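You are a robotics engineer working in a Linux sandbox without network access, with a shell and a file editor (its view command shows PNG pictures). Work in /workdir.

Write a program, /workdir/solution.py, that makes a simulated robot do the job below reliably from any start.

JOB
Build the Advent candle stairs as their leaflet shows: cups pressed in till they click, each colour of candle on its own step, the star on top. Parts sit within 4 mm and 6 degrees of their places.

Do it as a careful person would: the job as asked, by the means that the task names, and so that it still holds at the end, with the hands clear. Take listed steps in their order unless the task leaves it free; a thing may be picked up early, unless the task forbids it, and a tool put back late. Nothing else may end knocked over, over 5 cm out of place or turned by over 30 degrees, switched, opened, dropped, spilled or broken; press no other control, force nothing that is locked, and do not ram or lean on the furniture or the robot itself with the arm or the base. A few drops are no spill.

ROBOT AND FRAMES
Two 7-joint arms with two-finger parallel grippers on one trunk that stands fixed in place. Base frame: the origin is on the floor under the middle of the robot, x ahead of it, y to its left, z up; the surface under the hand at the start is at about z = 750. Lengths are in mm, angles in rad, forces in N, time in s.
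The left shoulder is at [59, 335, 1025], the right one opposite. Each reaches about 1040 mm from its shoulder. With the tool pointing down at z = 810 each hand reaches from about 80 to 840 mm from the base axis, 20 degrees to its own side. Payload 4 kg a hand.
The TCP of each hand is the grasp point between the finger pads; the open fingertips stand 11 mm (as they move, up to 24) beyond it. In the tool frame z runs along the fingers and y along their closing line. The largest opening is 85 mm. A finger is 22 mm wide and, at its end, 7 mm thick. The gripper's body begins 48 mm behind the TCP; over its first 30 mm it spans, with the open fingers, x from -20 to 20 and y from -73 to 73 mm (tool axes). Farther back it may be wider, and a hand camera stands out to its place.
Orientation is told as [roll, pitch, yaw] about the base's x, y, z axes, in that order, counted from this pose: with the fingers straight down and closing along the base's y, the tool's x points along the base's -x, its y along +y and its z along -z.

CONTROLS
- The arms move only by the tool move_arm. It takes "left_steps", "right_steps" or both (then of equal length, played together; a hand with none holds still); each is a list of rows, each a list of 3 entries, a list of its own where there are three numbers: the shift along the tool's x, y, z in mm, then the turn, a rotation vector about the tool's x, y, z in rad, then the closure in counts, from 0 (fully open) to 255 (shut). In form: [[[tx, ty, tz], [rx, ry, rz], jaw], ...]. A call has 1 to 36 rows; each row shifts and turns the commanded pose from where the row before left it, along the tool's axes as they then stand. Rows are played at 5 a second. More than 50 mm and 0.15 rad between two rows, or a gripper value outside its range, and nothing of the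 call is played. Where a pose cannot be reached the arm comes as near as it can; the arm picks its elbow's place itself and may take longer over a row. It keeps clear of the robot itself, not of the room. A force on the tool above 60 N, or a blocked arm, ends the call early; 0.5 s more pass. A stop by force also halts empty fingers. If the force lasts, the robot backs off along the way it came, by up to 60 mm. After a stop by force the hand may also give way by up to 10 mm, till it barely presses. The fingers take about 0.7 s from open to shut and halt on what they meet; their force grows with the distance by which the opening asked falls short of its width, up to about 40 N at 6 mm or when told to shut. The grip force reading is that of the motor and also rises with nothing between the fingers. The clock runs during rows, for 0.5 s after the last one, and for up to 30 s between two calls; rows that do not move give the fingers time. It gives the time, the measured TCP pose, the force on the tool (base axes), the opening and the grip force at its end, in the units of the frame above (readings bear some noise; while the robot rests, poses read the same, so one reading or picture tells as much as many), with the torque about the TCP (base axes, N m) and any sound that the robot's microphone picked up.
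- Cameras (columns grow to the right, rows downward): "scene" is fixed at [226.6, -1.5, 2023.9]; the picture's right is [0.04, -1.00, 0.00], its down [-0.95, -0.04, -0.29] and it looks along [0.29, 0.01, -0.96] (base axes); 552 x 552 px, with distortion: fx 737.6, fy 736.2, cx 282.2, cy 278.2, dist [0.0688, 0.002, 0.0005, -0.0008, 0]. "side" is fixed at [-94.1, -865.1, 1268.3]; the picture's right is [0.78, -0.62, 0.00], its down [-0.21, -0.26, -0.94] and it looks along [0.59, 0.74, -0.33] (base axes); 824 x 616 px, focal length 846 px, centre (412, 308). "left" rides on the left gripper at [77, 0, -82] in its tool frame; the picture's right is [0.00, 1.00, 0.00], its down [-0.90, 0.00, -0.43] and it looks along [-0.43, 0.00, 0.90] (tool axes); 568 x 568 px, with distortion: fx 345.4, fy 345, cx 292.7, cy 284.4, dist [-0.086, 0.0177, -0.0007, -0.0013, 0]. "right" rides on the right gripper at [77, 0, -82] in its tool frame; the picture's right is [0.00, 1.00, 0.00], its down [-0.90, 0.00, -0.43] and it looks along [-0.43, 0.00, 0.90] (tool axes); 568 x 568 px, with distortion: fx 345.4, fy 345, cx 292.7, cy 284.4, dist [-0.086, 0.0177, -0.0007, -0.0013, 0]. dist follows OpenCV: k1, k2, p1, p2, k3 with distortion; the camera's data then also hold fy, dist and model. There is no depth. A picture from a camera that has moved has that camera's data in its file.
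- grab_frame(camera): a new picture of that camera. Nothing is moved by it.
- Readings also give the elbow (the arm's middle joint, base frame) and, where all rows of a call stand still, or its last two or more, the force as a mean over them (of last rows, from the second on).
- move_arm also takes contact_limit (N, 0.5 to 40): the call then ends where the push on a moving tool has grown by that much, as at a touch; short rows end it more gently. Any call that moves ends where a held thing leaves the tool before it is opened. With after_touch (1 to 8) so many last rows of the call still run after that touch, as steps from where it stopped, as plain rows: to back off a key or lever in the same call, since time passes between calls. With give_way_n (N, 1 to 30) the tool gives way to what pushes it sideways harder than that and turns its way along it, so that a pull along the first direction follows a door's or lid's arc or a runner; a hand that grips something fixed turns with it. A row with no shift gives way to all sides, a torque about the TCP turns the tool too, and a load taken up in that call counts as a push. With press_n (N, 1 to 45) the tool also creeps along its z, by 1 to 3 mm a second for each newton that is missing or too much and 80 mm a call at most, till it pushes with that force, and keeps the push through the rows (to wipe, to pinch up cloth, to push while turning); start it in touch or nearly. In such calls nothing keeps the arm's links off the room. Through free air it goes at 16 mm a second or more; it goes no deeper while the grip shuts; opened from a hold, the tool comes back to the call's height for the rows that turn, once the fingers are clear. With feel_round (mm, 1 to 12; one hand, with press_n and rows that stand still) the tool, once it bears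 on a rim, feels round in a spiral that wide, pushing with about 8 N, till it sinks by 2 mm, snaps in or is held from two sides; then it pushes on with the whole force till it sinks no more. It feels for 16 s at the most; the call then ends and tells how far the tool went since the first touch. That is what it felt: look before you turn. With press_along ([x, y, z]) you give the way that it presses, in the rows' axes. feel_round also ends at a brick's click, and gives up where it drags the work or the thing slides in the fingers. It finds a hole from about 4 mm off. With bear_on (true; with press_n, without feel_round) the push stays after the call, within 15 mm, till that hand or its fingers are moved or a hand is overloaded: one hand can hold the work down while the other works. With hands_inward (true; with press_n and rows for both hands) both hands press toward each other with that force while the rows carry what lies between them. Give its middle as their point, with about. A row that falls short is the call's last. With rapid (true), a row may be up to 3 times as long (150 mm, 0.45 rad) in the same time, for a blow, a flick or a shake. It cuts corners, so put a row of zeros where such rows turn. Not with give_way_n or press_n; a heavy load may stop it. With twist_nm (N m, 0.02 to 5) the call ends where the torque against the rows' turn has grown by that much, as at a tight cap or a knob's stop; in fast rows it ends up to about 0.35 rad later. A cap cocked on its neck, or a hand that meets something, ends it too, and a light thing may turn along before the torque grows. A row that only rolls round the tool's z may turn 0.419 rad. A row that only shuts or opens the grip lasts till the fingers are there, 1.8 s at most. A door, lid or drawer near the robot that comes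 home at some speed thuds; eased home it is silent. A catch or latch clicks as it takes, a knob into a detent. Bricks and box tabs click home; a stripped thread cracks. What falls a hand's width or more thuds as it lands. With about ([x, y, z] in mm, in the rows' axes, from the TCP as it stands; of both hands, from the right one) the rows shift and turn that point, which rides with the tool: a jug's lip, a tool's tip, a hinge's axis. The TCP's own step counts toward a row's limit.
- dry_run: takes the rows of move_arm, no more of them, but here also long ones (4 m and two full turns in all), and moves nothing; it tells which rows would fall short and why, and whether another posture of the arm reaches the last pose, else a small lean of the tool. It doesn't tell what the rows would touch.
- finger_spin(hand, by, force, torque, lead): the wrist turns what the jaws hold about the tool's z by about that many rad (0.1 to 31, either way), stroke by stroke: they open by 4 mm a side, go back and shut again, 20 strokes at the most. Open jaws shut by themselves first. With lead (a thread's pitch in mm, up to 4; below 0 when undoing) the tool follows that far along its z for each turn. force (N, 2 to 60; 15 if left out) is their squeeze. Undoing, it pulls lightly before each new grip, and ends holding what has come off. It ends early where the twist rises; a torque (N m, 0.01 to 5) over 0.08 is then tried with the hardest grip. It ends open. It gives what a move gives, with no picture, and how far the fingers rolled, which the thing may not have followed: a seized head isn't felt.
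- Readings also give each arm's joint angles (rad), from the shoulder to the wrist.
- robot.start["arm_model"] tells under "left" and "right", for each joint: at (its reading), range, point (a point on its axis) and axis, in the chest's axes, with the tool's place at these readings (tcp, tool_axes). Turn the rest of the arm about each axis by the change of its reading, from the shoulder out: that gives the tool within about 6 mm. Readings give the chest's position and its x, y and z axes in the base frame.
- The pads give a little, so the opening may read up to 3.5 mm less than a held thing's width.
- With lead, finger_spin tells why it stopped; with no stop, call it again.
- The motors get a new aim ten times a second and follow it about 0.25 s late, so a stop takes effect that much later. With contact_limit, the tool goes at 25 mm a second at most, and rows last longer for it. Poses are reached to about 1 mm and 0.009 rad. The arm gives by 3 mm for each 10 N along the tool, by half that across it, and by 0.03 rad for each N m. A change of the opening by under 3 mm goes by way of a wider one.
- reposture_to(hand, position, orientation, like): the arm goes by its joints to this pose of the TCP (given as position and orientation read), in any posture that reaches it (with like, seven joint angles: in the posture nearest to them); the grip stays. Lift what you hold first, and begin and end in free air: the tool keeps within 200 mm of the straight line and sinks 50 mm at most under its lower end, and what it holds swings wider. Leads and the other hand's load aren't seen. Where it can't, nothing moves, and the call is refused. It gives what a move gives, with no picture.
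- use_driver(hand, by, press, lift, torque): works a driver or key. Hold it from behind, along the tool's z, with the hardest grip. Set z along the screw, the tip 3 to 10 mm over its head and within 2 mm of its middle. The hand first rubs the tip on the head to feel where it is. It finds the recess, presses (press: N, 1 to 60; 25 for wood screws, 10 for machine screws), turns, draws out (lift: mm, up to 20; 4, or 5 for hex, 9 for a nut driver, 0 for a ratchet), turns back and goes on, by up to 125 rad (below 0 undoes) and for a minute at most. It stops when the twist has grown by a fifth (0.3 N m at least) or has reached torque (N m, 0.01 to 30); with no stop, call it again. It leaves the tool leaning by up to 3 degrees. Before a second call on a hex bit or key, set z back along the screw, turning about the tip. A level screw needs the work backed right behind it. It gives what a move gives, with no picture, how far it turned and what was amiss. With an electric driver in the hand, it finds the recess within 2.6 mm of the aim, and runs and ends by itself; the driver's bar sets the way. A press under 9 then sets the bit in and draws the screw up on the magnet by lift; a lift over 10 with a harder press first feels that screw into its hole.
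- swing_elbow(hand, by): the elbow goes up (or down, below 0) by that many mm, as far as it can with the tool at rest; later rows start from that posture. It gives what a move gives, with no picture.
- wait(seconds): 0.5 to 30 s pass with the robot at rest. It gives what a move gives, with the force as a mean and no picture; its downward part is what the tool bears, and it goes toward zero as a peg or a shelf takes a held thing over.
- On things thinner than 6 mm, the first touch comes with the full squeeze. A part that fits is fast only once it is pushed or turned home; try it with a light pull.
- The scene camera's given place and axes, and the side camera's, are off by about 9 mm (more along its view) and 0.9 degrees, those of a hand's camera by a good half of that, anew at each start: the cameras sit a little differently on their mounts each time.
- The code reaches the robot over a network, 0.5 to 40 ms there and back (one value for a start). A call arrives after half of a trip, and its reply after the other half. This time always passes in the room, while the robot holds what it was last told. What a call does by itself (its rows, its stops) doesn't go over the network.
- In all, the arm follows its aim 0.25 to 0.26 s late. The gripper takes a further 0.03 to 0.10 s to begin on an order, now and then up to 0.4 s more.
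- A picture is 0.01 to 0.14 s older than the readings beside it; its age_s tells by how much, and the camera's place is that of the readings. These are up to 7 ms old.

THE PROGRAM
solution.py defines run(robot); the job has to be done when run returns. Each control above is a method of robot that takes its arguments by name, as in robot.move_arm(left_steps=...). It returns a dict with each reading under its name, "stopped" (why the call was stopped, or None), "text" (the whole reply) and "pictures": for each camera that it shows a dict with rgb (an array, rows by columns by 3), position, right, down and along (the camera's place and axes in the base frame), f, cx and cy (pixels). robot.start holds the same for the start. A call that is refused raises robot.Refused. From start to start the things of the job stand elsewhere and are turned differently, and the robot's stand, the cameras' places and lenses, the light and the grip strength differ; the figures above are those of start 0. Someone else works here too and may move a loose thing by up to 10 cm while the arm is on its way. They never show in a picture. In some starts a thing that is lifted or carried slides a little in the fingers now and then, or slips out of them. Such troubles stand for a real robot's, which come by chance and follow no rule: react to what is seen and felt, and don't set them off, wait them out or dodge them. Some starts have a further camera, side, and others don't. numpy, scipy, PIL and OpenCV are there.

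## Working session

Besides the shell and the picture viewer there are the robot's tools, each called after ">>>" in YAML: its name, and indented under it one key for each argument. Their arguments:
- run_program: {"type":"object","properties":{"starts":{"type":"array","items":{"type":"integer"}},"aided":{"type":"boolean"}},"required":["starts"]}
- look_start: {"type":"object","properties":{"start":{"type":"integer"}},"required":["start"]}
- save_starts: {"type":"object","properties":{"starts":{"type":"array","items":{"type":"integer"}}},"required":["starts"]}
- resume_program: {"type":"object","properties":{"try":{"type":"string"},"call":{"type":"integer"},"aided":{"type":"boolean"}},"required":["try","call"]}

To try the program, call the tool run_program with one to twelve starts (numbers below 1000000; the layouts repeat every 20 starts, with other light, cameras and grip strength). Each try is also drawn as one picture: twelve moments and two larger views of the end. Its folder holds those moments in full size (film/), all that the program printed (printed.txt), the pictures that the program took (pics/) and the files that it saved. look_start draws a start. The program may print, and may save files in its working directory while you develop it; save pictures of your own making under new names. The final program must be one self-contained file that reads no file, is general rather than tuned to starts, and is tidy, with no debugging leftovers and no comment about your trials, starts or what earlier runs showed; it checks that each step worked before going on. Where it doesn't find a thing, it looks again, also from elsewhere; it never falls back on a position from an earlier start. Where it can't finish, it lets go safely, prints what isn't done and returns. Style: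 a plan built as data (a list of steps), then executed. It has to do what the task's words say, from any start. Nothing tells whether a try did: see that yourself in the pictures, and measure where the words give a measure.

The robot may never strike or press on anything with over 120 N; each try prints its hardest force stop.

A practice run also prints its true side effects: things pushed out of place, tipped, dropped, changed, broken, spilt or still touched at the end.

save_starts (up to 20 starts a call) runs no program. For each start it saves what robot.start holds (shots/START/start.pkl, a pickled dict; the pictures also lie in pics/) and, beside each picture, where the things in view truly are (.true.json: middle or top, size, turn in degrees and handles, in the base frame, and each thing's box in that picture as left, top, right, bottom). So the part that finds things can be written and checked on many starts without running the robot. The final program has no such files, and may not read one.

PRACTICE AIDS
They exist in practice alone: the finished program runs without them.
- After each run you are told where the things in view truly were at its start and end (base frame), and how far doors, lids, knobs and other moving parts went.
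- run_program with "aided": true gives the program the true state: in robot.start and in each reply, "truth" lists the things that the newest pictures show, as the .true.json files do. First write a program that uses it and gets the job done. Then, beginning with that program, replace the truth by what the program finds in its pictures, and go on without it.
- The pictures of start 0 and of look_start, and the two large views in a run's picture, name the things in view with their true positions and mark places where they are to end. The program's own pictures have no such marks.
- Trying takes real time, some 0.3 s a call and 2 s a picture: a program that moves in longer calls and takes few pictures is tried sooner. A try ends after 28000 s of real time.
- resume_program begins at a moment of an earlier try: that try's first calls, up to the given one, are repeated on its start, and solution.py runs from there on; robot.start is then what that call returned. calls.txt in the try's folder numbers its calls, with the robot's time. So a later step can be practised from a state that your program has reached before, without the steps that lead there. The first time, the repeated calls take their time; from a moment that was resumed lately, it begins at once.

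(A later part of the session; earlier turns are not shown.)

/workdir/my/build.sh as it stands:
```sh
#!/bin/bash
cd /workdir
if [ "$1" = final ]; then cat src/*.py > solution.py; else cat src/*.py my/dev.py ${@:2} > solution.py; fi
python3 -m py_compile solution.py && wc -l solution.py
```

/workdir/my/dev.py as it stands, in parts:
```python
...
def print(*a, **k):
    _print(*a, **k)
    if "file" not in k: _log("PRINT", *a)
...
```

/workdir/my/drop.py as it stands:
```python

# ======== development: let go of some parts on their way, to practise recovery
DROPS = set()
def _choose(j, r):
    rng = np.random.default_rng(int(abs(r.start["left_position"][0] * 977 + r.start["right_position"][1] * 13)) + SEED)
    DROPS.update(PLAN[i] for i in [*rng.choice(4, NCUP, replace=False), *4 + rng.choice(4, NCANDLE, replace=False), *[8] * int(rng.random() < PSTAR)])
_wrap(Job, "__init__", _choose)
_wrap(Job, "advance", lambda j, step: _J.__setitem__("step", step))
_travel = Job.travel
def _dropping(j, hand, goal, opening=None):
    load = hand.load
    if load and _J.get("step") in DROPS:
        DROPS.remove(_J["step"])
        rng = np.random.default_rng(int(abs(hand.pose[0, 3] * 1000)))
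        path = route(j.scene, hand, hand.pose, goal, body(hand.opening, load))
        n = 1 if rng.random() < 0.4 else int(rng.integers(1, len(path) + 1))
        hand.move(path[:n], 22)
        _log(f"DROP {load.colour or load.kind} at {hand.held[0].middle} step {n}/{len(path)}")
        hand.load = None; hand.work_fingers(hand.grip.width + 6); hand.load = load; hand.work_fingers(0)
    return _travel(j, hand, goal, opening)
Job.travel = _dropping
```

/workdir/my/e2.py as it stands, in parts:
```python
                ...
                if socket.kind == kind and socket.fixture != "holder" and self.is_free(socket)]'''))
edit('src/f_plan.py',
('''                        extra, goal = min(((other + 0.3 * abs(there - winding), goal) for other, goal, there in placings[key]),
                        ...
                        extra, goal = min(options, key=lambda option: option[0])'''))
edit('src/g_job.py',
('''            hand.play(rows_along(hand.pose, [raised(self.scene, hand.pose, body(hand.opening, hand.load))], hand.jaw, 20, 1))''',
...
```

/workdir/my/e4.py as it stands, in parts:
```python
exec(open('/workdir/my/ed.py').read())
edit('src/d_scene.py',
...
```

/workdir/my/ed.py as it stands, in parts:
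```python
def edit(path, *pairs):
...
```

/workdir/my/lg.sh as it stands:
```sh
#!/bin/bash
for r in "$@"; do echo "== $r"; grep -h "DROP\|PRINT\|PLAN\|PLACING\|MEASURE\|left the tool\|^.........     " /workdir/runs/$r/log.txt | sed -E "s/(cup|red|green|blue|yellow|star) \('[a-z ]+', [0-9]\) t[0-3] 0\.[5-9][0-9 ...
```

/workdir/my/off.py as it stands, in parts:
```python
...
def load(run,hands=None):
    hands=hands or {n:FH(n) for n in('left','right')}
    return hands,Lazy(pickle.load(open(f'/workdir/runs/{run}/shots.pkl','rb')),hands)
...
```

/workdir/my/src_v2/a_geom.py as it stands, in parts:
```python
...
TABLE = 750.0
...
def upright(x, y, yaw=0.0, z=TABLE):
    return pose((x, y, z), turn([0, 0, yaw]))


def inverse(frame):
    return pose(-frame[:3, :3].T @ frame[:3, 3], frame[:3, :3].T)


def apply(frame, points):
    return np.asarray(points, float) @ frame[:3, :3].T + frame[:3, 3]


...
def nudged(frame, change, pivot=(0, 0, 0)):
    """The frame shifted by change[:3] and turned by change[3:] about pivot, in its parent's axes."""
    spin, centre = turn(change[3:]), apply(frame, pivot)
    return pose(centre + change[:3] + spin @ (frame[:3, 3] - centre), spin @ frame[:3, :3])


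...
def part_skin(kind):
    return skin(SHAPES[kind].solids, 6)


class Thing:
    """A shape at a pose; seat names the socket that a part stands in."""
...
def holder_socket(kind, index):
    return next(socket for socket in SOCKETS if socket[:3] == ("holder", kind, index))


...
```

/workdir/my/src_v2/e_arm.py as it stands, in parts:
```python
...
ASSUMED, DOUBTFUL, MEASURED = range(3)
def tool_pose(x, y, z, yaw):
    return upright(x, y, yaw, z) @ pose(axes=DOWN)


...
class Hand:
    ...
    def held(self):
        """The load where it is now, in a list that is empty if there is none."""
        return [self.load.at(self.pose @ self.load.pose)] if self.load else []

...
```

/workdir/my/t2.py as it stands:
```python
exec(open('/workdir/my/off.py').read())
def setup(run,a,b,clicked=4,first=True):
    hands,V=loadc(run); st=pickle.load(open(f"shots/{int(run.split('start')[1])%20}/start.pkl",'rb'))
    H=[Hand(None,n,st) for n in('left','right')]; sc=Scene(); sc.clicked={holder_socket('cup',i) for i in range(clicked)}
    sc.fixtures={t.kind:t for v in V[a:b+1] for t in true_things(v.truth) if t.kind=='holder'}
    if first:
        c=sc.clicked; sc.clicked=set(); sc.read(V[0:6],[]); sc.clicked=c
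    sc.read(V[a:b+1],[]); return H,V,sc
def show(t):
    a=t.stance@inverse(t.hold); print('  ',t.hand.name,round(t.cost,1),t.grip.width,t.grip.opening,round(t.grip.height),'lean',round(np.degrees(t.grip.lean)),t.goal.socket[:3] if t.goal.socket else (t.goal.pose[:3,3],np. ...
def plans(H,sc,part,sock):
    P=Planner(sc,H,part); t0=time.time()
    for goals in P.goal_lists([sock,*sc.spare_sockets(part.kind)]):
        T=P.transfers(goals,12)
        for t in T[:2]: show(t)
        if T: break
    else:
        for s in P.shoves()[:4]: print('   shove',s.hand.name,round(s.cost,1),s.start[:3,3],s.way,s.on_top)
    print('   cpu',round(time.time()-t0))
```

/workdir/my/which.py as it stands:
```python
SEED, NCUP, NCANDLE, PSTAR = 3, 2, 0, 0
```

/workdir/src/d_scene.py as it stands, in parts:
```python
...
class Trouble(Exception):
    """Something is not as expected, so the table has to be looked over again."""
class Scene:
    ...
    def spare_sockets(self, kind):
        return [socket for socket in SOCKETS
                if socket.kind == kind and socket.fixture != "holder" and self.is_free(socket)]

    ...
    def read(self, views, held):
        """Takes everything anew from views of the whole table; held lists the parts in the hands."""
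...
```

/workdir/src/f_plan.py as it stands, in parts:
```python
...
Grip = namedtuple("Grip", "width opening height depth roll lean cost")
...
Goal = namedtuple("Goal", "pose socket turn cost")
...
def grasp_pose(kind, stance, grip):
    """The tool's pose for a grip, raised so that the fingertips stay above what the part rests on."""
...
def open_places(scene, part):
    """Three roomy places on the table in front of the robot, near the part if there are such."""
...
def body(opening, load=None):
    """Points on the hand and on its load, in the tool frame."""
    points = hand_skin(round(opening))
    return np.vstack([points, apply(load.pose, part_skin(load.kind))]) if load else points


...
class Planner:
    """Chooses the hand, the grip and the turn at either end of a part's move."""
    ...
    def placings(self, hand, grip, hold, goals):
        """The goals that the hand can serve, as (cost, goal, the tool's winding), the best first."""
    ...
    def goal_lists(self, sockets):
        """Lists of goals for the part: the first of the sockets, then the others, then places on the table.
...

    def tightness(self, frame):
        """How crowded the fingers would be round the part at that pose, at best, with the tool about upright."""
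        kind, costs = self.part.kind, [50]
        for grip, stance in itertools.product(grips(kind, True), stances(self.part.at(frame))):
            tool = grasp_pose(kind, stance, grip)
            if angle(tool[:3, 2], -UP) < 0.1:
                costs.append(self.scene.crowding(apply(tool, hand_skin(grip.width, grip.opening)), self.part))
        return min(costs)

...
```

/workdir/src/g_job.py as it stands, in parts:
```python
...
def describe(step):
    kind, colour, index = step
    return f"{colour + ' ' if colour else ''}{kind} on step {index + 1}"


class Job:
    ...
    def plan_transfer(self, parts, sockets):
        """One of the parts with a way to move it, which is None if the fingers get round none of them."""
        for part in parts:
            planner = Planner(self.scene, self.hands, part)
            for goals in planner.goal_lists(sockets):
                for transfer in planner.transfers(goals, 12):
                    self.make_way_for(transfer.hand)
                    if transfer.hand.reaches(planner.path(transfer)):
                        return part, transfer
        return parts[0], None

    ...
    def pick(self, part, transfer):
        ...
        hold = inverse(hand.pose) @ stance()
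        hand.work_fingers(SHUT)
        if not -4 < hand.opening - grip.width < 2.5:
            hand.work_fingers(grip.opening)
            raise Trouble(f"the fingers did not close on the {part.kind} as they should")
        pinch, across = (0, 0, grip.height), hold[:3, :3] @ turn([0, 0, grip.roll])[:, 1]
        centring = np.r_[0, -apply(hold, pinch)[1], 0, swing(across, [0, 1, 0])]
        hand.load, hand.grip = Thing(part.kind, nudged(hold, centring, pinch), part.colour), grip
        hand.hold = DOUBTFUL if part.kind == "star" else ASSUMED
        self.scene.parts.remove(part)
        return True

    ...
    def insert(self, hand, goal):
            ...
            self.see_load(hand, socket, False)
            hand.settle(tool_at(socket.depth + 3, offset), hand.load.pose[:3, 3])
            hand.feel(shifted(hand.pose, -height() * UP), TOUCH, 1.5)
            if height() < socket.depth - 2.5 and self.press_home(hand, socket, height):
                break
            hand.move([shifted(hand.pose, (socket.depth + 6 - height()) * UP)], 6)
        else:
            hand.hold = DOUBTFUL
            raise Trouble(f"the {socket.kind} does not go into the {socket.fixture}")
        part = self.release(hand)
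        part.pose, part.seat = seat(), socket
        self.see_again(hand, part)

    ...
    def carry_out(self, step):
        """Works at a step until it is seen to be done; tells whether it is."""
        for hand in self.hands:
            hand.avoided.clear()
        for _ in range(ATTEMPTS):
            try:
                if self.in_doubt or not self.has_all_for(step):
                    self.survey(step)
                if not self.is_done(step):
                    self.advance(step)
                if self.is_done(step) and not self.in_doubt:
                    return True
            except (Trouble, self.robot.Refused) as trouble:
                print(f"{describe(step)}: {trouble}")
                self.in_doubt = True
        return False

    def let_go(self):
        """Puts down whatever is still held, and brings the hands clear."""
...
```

>>> run_program:
  starts: [88,91,97]
  aided: true

```text
start 88: the program ran to its end; ended at 526 s after 333 calls; force stops 0; side effects: none; picture: runs/020_start88/film.png
truly, at the start (base frame, mm): stepped holder middle [603.0, 45.0, 786.0], turned -71.0 degrees; advent candle middle [614.0, 310.0, 808.0], turned 69.0 degrees; advent candle middle [593.0, -162.0, 808.0], turned 99.0 degrees; advent candle middle [563.0, 330.0, 808.0], turned 69.0 degrees; advent candle middle [665.0, 290.0, 808.0], turned 69.0 degrees; wooden star middle [514.0, -175.0, 808.0], turned -81.0 degrees; candle cup middle [438.0, 315.0, 768.0], turned 109.0 degrees; candle cup middle [490.0, 82.0, 768.0], turned 45.0 degrees; candle cup middle [447.0, 216.0, 768.0], turned -172.0 degrees; candle cup middle [386.0, 247.0, 768.0], turned 177.0 degrees; star block middle [553.0, -169.0, 765.0], turned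 -81.0 degrees; candle block middle [614.0, 310.0, 765.0], turned -111.0 degrees; cup block middle [410.0, 70.0, 761.0], turned -90.0 degrees; red tape gun middle [508.0, 537.0, 779.0], turned 5.0 degrees; mould seal middle [540.0, -340.0, 770.0], turned 90.0 degrees; seal rest middle [540.0, -340.0, 761.0], turned 90.0 degrees
truly, at the end (base frame, mm): stepped holder middle [602.0, 46.0, 786.0], turned -71.0 degrees; advent candle middle [570.0, 136.0, 828.0], turned 64.0 degrees; advent candle middle [586.0, 91.0, 840.0], turned 110.0 degrees; advent candle middle [602.0, 45.0, 852.0], turned 64.0 degrees; advent candle middle [618.0, 0.0, 864.0], turned 64.0 degrees; wooden star middle [634.0, -45.0, 850.0], turned 109.0 degrees; candle cup middle [570.0, 136.0, 780.0], turned 112.0 degrees; candle cup middle [618.0, 0.0, 816.0], turned 49.0 degrees; candle cup middle [602.0, 45.0, 804.0], turned -169.0 degrees; candle cup middle [586.0, 91.0, 792.0], turned 179.0 degrees; wick pin middle [580.0, -629.0, 807.0], turned 90.0 degrees; upper mould half middle [420.0, -500.0, 774.0], turned 90.0 degrees; red tape gun middle [508.0, 537.0, 779.0], turned 5.0 degrees; pin block middle [580.0, -630.0, 767.0], turned -90.0 degrees; lower mould half middle [440.0, -380.0, 770.0], turned 90.0 degrees
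truly, parts that move: brown carton right wall turns from 90 (shut) to 0 (open) degrees: 2 at the start, 2 to 2 on the way, 2 at the end
The candle stairs are built.

start 91: the program ran to its end; ended at 1118 s after 666 calls; force stops 0; side effects: cs star is still touched; picture: runs/020_start91/film.png
truly, at the start (base frame, mm): stepped holder middle [542.0, -15.0, 786.0], turned 105.0 degrees; advent candle middle [435.0, 221.0, 808.0], turned 77.0 degrees; advent candle middle [467.0, -247.0, 808.0], turned 105.0 degrees; advent candle middle [382.0, 233.0, 808.0], turned 77.0 degrees; advent candle middle [489.0, 208.0, 808.0], turned 77.0 degrees; wooden star middle [390.0, -268.0, 808.0], turned -75.0 degrees; candle cup middle [362.0, 105.0, 766.0], turned -129.0 degrees; candle cup middle [300.0, 11.0, 768.0], turned -67.0 degrees; candle cup middle [433.0, -17.0, 768.0], turned 168.0 degrees; candle cup middle [564.0, -222.0, 768.0], turned -128.0 degrees; candle block middle [435.0, 221.0, 765.0], turned -103.0 degrees; star block middle [429.0, -257.0, 765.0], turned -75.0 degrees; red tape gun middle [458.0, 437.0, 779.0], turned 5.0 degrees; cup block middle [360.0, -30.0, 761.0], turned -90.0 degrees; candle stairs leaflet middle [781.0, -119.0, 883.0], turned -89.0 degrees; mould seal middle [490.0, -440.0, 770.0], turned 90.0 degrees
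truly, at the end (base frame, mm): stepped holder middle [542.0, -15.0, 786.0], turned 105.0 degrees; advent candle middle [568.0, -107.0, 828.0], turned 45.0 degrees; advent candle middle [555.0, -60.0, 840.0], turned 105.0 degrees; advent candle middle [542.0, -15.0, 852.0], turned 75.0 degrees; advent candle middle [530.0, 32.0, 864.0], turned 75.0 degrees; wooden star middle [363.0, -605.0, 1087.0], turned 7.0 degrees; candle cup middle [530.0, 32.0, 816.0], turned 56.0 degrees; candle cup middle [542.0, -15.0, 804.0], turned -128.0 degrees; candle cup middle [555.0, -61.0, 792.0], turned 168.0 degrees; candle cup middle [567.0, -107.0, 780.0], turned -174.0 degrees; upper mould half middle [370.0, -600.0, 774.0], turned 90.0 degrees; wick pin middle [530.0, -729.0, 807.0], turned 90.0 degrees; brown carton back bottom flap middle [356.0, 670.0, 761.0], turned to 0.0 degrees (shut 90.0, open 0.0); brown carton right bottom flap middle [360.0, 640.0, 754.0], turned to -0.0 degrees (shut 90.0, open 0.0); lower mould half middle [390.0, -480.0, 770.0], turned 90.0 degrees; brown carton back wall middle [440.0, 670.0, 761.0], turned to 178.0 degrees (shut 90.0, open 0.0)
truly, parts that move: brown carton back bottom flap turns from 90 (shut) to 0 (open) degrees: 0 at the start, 0 to 0 on the way, 0 at the end; brown carton right bottom flap turns from 90 (shut) to 0 (open) degrees: -0 at the start, -0 to -0 on the way, -0 at the end; brown carton back wall turns from 90 (shut) to 0 (open) degrees: 178 at the start, 178 to 178 on the way, 178 at the end; brown carton right wall turns from 90 (shut) to 0 (open) degrees: 2 at the start, 2 to 2 on the way, 2 at the end
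cup on step 1: the cup has slipped out of the right hand
cup on step 4: the holder is no longer there
star on step 5: the holder is no longer there
star on step 5: the star met something above the holder
star on step 5: the star has slipped out of the right hand
star on step 5: the star has slipped out of the right hand
star on step 5: the star does not go into the holder
star on step 5: there is no way to put the star down
star on step 5: there is no way to put the star down
on.py", line 1993, in _cap
    if j.count.count(step) > 7: raise RuntimeError('too many surveys')
                                ^^^^^^^^^^^^^^^^^^^^^^^^^^^^^^^^^^^^^^
RuntimeError: too many surveys

start 97: the program ran to its end; ended at 536 s after 333 calls; force stops 0; side effects: none; picture: runs/020_start97/film.png
truly, at the start (base frame, mm): stepped holder middle [494.0, 31.0, 786.0], turned 108.0 degrees; advent candle middle [471.0, 212.0, 808.0], turned 98.0 degrees; advent candle middle [549.0, -195.0, 808.0], turned 112.0 degrees; advent candle middle [417.0, 205.0, 808.0], turned 98.0 degrees; advent candle middle [525.0, 220.0, 808.0], turned 98.0 degrees; wooden star middle [474.0, -224.0, 808.0], turned -68.0 degrees; candle cup middle [294.0, 233.0, 768.0], turned 164.0 degrees; candle cup middle [383.0, 299.0, 768.0], turned -10.0 degrees; candle cup middle [380.0, 87.0, 768.0], turned 105.0 degrees; candle cup middle [391.0, -171.0, 768.0], turned 91.0 degrees; candle block middle [471.0, 212.0, 765.0], turned -82.0 degrees; star block middle [511.0, -210.0, 765.0], turned -68.0 degrees; cup block middle [310.0, 20.0, 761.0], turned -90.0 degrees; candle stairs leaflet middle [712.0, 14.0, 883.0], turned -89.0 degrees; red tape gun middle [408.0, 487.0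, 779.0], turned 5.0 degrees; mould seal middle [440.0, -390.0, 770.0], turned 90.0 degrees
truly, at the end (base frame, mm): stepped holder middle [494.0, 31.0, 786.0], turned 107.0 degrees; advent candle middle [522.0, -60.0, 828.0], turned 92.0 degrees; advent candle middle [507.0, -14.0, 840.0], turned 122.0 degrees; advent candle middle [494.0, 32.0, 852.0], turned 92.0 degrees; advent candle middle [359.0, 371.0, 800.0], turned 0.0 degrees; wooden star middle [474.0, -224.0, 808.0], turned -68.0 degrees; candle cup middle [494.0, 31.0, 804.0], turned -118.0 degrees; candle cup middle [479.0, 77.0, 816.0], turned -9.0 degrees; candle cup middle [508.0, -15.0, 792.0], turned 32.0 degrees; candle cup middle [522.0, -60.0, 780.0], turned 73.0 degrees; wick pin middle [480.0, -679.0, 807.0], turned 90.0 degrees; upper mould half middle [320.0, -550.0, 774.0], turned 90.0 degrees; red tape gun middle [408.0, 487.0, 779.0], turned 5.0 degrees; brown carton right wall middle [390.0, 690.0, 754.0], turned to 2.0 degrees (shut 90.0, open 0.0); pin block middle [480.0, -680.0, 767.0], turned -90.0 degrees; brown carton right bottom flap middle [310.0, 690.0, 754.0], turned to -0.0 degrees (shut 90.0, open 0.0)
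truly, parts that move: brown carton right wall turns from 90 (shut) to 0 (open) degrees: 2 at the start, 2 to 2 on the way, 2 at the end; brown carton back wall turns from 90 (shut) to 0 (open) degrees: 178 at the start, 178 to 178 on the way, 178 at the end; brown carton right top flap turns from 90 (shut) to 0 (open) degrees: -0 at the start, -0 to -0 on the way, -0 at the end; brown carton back top flap turns from 90 (shut) to 0 (open) degrees: 0 at the start, 0 to 0 on the way, 0 at the end; brown carton right bottom flap turns from 90 (shut) to 0 (open) degrees: -0 at the start, -0 to -0 on the way, -0 at the end
blue candle on step 4: made to fail
blue candle on step 4: made to fail
blue candle on step 4: made to fail
Not done: blue candle on step 4, star on step 5
```

```bash
cd /workdir; cp my/final_v2.py solution.py; n=$(grep -n "PLAN star" runs/020_start91/log.txt | head -1 | cut -d: -f1); tail -n +$((n-1)) runs/020_start91/log.txt | grep -v "^.........      \|settle\|dry:" | sed -E 's/ cpu [0-9.]+//; s/([0-9]\.[0-9])[0-9]/\1/g; s/  +/ /g; s/leaflets.*//' | cut -c1-165 | head -90
```

```text
[ 552.8] DROP (falsified) holder by [ 41.8 -23.5 0. ] turn -0.1
[ 557.6] PLAN star at [ 389.6 -267.6 807.8] tilt 1 -> ('holder', 'star', 4) right cost 8.9 w12/30 h68 lean -15 yaw 1.8->1.6
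[ 563.8] again #69 star d[ 0.3 -0.6 -0.0] ev 0.6 err [ 0.2 -0.3 -0.1] tilt 0.6/0
[ 569.6] feel 5.0 stop=False left [-0.2 -0.0 0.0] F[-0.3, -0.2, 0.2] w30.2 
[ 569.6] again #70 star d[-0.3 0.7 0.0] ev 0.5 err [ 0.1 0.2 -0.1] tilt 0.2/0
[ 572.5] fingers 0.4 11.7 27.0
[ 592.2] MEASURE #73 d[-0.1 -0.0 9.0] r[ 0.0 -1.9 -0.0] sup 0.5 err [-0.2 -0.3 -0.6] tilt 13.1/13
[ 592.2] PLACING ('holder', 'star', 4)
[ 601.8] PRINT star on step 5: the holder is no longer there
[ 640.5] READ 6 views to #80 
[ 640.5] cup ('holder', 0) t0 0.5; cup ('holder', 1) t0 0.6; cup ('holder', 2) t0 0.6; cup ('holder', 3) t0 0.6; red ('holder', 0) t1 0.6; yellow ('holder', 1) t1 0.
[ 640.5] PLACING ('holder', 'star', 4)
[ 655.4] load #81 d[0. 0. 0.] r[0. 0. 0.] sup 0.2 err [ 1.7 -7.2 12. ] tilt 0.1/8 | seat d[-0.2 -0.6 0. ] sup 0.7
[ 660.8] feel 5.0 stop=True left [ 0.7 0.1 -5.6 ] F[0.7, -0.1, 0.0] w11.7 bottom [516.2 77.6 833.6 ]
[ 660.8] PRINT star on step 5: the star met something above the holder
[ 695.2] READ 6 views to #87 
[ 695.2] cup ('holder', 0) t0 0.6; cup ('holder', 1) t0 0.6; cup ('holder', 2) t0 0.7; cup ('holder', 3) t0 0.6; red ('holder', 0) t0 0.6; yellow ('holder', 1) t1 0.
[ 695.2] PLACING ('holder', 'star', 4)
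[ 695.2] move_arm ['heard: thud', 'stopped in row 14 (right hand): the held thing left the tool; the commanded pose is now the measured one']
[ 701.8] PRINT star on step 5: the star has slipped out of the right hand
[ 735.2] READ 6 views to #93 
[ 735.2] cup ('holder', 0) t0 0.6; cup ('holder', 1) t0 0.6; cup ('holder', 2) t0 0.6; cup ('holder', 3) t0 0.6; red ('holder', 0) t1 0.7; yellow ('holder', 1) t0 0.
[ 735.2] PLAN star at [ 507.6 -346.3 756. ] tilt 90 -> [ 588. -196. 756.] right cost 44.8 w18/32 h14 lean 75 yaw 3.0->1.5
[ 769.6] again #94 star d[ 0.3 -0.3 0. ] ev 0.7 err [0.0 0.3 0. ] tilt 90.0/90
[ 777.8] feel 5.0 stop=False left [ 0.0 -0.2 0.5] F[-0.2, 0.1, -0.6] w32.1 
[ 777.8] again #95 star d[0.2 0.3 0. ] ev 0.6 err [0.2 0.6 0. ] tilt 90.0/90
[ 783.1] fingers 0.4 18.1 27.1
[ 790.1] load #96 d[0. 0. 0.] r[0. 0. 0.] sup 0.5 err [ 0.5 -0.2 0.4] tilt 90.2/90 
[ 798.2] feel 4.0 stop=False left [-0.6 1. -0.0] F[-0.1, 0.3, -0.9] w18.1 bottom [ 588.1 -197.2 764.3]
[ 800.4] feel 3.0 stop=True left [ 0.1 0. -16.8] F[-0.7, 1.1, 0.9] w18.1 bottom [ 588.0 -197.2 756.1]
[ 801.9] fingers 28 28.0 0.1
[ 837.6] READ 6 views to #102 
[ 837.6] cup ('holder', 0) t0 0.6; cup ('holder', 1) t0 0.7; cup ('holder', 2) t0 0.6; cup ('holder', 3) t0 0.6; red ('holder', 0) t1 0.7; yellow ('holder', 1) t1 0.
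[ 837.6] PLAN star at [ 587.7 -240.4 756. ] tilt 90 -> ('holder', 'star', 4) right cost 28.0 w35/48 h32 lean -45 yaw -1.5->0.2
[ 860.6] again #103 star d[ 0.4 -0.7 0. ] ev 0.8 err [ 0.1 -0.2 0. ] tilt 90.0/90
[ 868.9] feel 5.0 stop=False left [-0.2 0.0 1.0] F[-0.2, 0.3, 1.1] w47.9 
[ 868.9] again #104 star d[-0.3 0.4 0. ] ev 0.7 err [-0.2 0.1 0. ] tilt 90.0/90
[ 871.6] fingers 0.4 35.2 26.5
[ 871.6] move_arm ['stopped in row 9 (right hand): the held thing left the tool; the commanded pose is now the measured one']
[ 873.8] PRINT star on step 5: the star has slipped out of the right hand
[ 904.5] READ 6 views to #110 
[ 904.5] cup ('holder', 0) t0 0.6; cup ('holder', 1) t0 0.7; cup ('holder', 2) t0 0.6; cup ('holder', 3) t0 0.6; red ('holder', 0) t0 0.7; yellow ('holder', 1) t1 0.
[ 904.5] PLAN star at [ 595.3 -187.8 756. ] tilt 90 -> ('holder', 'star', 4) right cost 27.7 w35/48 h32 lean -45 yaw -1.8->0.2
[ 924.0] again #111 star d[ 0.1 -0.7 0. ] ev 0.8 err [ 0.3 -0.5 0. ] tilt 90.0/90
[ 932.2] feel 5.0 stop=False left [0.4 0.1 1.2] F[0.7, 0.2, -1.2] w48.0 
[ 932.2] again #112 star d[-0.0 0.0 0. ] ev 0.7 err [ 0.3 -0.4 0. ] tilt 90.0/90
[ 935.6] fingers 0.4 35.3 26.6
[ 952.7] MEASURE #115 d[ 0.0 -0.2 0.0] r[-0.0 -0.3 0.0] sup 0.6 err [ 0. -0.4 0.0] tilt 45.2/45
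[ 952.7] PLACING ('holder', 'star', 4)
[ 958.2] load #116 d[0. 0. 0.] r[0. 0. 0.] sup 0.4 err [ 0.3 -0.4 -0.2] tilt 0.2/0 | seat d[-0.5 -0.5 0. ] sup 0.7
[ 963.6] feel 5.0 stop=False left [0.0 0.6 0.1] F[1.1, -0.1, -0.1] w35.3 bottom [516.7 77.0 827.7]
[ 963.6] load #117 d[0. 0. 0.] r[0. 0. 0.] sup 0.1 err [ 0.8 0.1 -0.2] tilt 0.2/4 | seat d[-1.2 0.0 0. ] sup 0.5
[ 969.8] feel 4.0 stop=True left [ 0.6 -0.9 -15.8] F[-1.3, 0.2, -0.3] w35.3 bottom [515.0 78.2 821.8]
[ 970.9] load #118 d[0. 0. 0.] r[0. 0. 0.] sup 0.2 err [ 0.1 0.6 -0.1] tilt 0.3/5 | seat d[-0.1 0.0 0. ] sup 0.5
[ 976.0] feel 4.0 stop=True left [ 0. 0.1 -15.8] F[0.0, -0.8, 0.1] w35.3 bottom [515.1 77.4 821.8]
[ 977.2] load #119 d[0. 0. 0.] r[0. 0. 0.] sup 0.2 err [0.4 0.8 0.1] tilt 0.5/5 | seat d[ 0.3 -0.1 0. ] sup 0.6
[ 980.1] feel 4.0 stop=True left [ -0.7 -0.3 -14.9] F[-0.3, 0.2, 0.6] w35.3 bottom [518.2 78.2 821.0]
[ 981.2] load #120 d[0. 0. 0.] r[0. 0. 0.] sup 0.2 err [-0.2 0.0 -0.4] tilt 0.2/5 | seat d[0.1 0.1 0. ] sup 0.5
[ 986.1] feel 4.0 stop=True left [ -0.6 0. -15.3] F[0.2, -0.9, -0.1] w35.3 bottom [514.4 77.1 821.4]
[ 987.2] load #121 d[0. 0. 0.] r[0. 0. 0.] sup 0.1 err [-0.2 0.1 -0.2] tilt 0.2/7 | seat d[0.0 0.0 0. ] sup 0.6
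[ 991.1] feel 4.0 stop=True left [ -0.2 -1.3 -15.4] F[0.9, -0.3, 0.9] w35.3 bottom [516.0 80.1 821.5]
[ 992.2] load #122 d[0. 0. 0.] r[0. 0. 0.] sup 0.1 err [-0.2 0.4 -0.7] tilt 0.3/7 | seat d[-0.2 -0.2 0. ] sup 0.5
[ 997.2] feel 4.0 stop=True left [ -0.4 -0.2 -15.5] F[1.6, 0.4, 2.2] w35.3 bottom [516.6 76.1 821.5]
[ 998.4] PRINT star on step 5: the star does not go into the holder
[1035.1] READ 6 views to #128 
[1035.1] cup ('holder', 0) t0 0.5; cup ('holder', 1) t0 0.5; cup ('holder', 2) t0 0.6; cup ('holder', 3) t0 0.5; red ('holder', 0) t1 0.6; yellow ('holder', 1) t0 0.
[1062.7] MEASURE #131 d[ 3.2 -0.0 -4.0] r[-0.0 7.4 0.0] sup 0.4 err [ 0.6 0.1 -0.4] tilt 52.5/51
[1062.7] PRINT star on step 5: there is no way to put the star down
[1117.5] READ 6 views to #137 
[1117.5] cup ('holder', 0) t0 0.5; cup ('holder', 1) t0 0.5; cup ('holder', 2) t0 0.6; cup ('holder', 3) t0 0.6; red ('holder', 0) t0 0.6; yellow ('holder', 1) t1 0.
[1117.5] PRINT star on step 5: there is no way to put the star down
[1117.5] Traceback (most recent call last):
 File "solution.py", line 2003, in run
 _run(_Robot(robot))
 ~~~~^^^^^^^^^^^^^^^
 File "solution.py", line 1912, in run
 finished = all(job.carry_out(step) for step in PLAN)
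 File "solution.py", line 1912, in <genexpr>
 finished = all(job.carry_out(step) for step in PLAN)
 File "solution.py", line 1889, in carry_out
 self.survey(step)
 ~~~~~~~~~~~^^^^^^
 File "solution.py", line 1932, in g
 if before: before(self, *a, **k)
 File "solution.py", line 1993, in _cap
 if j.count.count(step) > 7: raise RuntimeError('too many surveys')
RuntimeError: too many surveys

[1117.5] END
```

```bash
cd /workdir; python3 - <<'E'
import glob,re,collections,numpy as np
np.set_printoptions(precision=2,suppress=True,linewidth=170)
D=collections.defaultdict(list)
for f in sorted(glob.glob('runs/01[3-9]*/log.txt')+glob.glob('runs/02*/log.txt')):
    kind=None;close=False
    for l in open(f):
        m=re.search(r'PLAN (\w+) at .* w(\d+)/',l)
        if m: kind=(m[1] if m[1] in('cup','star') else 'candle')+m[2]; close=False
        if 'PLACING' in l: close=False
        m=re.search(r'load #\d+ .*? sup ([\d.]+) (?:err \[(.*?)\] tilt ([\d.]+)/(\d+))?.*\| seat',l)
        if m and kind:
            bad=bool(m[2]) and (np.linalg.norm(np.array(m[2].split(),float))>3 or abs(float(m[3])-float(m[4]))>3)
            D[kind,close,bad].append(float(m[1])); close=True
for k in sorted(D): v=np.sort(D[k]); print(k,len(v),v[:6],np.median(v),v[-3:])
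E
```

```text
('candle20', False, False) 161 [0.41 0.41 0.41 0.43 0.45 0.46] 0.66 [0.78 0.78 0.81]
('candle20', False, np.True_) 1 [0.59] 0.59 [0.59]
('candle20', True, False) 164 [0.28 0.32 0.32 0.33 0.33 0.33] 0.53 [0.69 0.7  0.72]
('cup26', False, False) 171 [0.16 0.2  0.29 0.34 0.35 0.37] 0.55 [0.69 0.69 0.69]
('cup26', True, False) 162 [0.14 0.2  0.21 0.28 0.28 0.29] 0.48 [0.62 0.63 0.68]
('cup26', True, True) 2 [0.43 0.51] 0.47 [0.43 0.51]
('star12', False, False) 32 [0.19 0.27 0.28 0.28 0.32 0.33] 0.455 [0.56 0.58 0.68]
('star12', False, np.True_) 1 [0.22] 0.22 [0.22]
('star12', True, False) 31 [0.04 0.11 0.21 0.25 0.25 0.25] 0.34 [0.55 0.56 0.61]
('star35', False, False) 7 [0.19 0.3  0.35 0.44 0.49 0.51] 0.44 [0.49 0.51 0.6 ]
('star35', True, False) 7 [0.24 0.32 0.33 0.43 0.45 0.54] 0.43 [0.45 0.54 0.57]
('star35', True, True) 6 [0.19 0.19 0.19 0.2  0.22 0.23] 0.195 [0.2  0.22 0.23]
```

```bash
cd /workdir; cat > my/e5.py <<'E'
exec(open('/workdir/my/ed.py').read())
edit('src/f_plan.py',
('''    def tightness(self, frame):''',
'''    def hanging_goals(self, hand):
        """Goals on the table for a load that fits no resting pose, just as it hangs from the upright tool."""
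        height = TABLE + 2 + body(hand.grip.width, hand.load)[:, 2].max()
        return [Goal(tool_pose(*place, height, yaw) @ hand.load.pose, None, 0, 0)
                for place in open_places(self.scene, self.part) for yaw in np.arange(8) * np.pi / 4]

    def tightness(self, frame):'''))
edit('src/g_job.py',
('''        for goals in planner.goal_lists(sockets):
            options = planner.placings''','''        for goals in itertools.chain(planner.goal_lists(sockets), [planner.hanging_goals(hand)]):
            options = planner.placings'''),
('''        else:
            hand.hold = DOUBTFUL
            raise Trouble(f"the {socket.kind} does not go''','''        else:
            raise Trouble(f"the {socket.kind} does not go'''),
('''                print(f"{describe(step)}: {trouble}")
                self.in_doubt = True
''','''                print(f"{describe(step)}: {trouble}")
                self.in_doubt = True
                for hand in self.hands:
                    hand.hold = DOUBTFUL
'''))
E
python3 my/e5.py; cat > my/t13.py <<'E'
exec(open('/workdir/my/t2.py').read())
H,V,sc=setup('020_start91',123,128)
h=H[1]
for kind,g in (('star',Grip(35,48,32,10,np.pi/2,np.radians(-45),0)),('candle',Grip(20,36,70,18,0,.6,0)),('cup',Grip(26,44,28,8,0,.5,0))):
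    st=upright(500,0,0); hold=inverse(grasp_pose(kind,st,g))@st
    hold=nudged(hold,np.r_[0,0,0,0,np.radians(7.4),0],(0,0,32)); h.load=Thing(kind,hold); h.grip=g
    P=Planner(sc,H,h.held[0]); t0=time.time()
    print(kind,[len(P.placings(h,g,hold,goals)) for goals in itertools.chain(P.goal_lists([holder_socket('star',4)]*(kind=='star')+sc.spare_sockets(kind)),[P.hanging_goals(h)])],round(time.time()-t0),
      apply(P.hanging_goals(h)[0].pose,part_skin(kind))[:,2].min().round(1))
E
python3 my/t13.py
```

```text
star [1, 0, 0, 0, 0, 20] 23 752.0
candle [10, 43, 32, 0, 22] 31 752.0
cup [17, 53, 34, 13, 0, 0, 20] 36 752.0
```

```bash
cd /workdir; sed -i 's/j.count.count(step) > 7/j.count.count(step) > 12/' my/dev.py; echo "SEED, NCUP, NCANDLE, PSTAR = 2, 0, 0, 1" > my/which.py; my/build.sh dev my/drop.py my/which.py
```

```text
2039 solution.py
```

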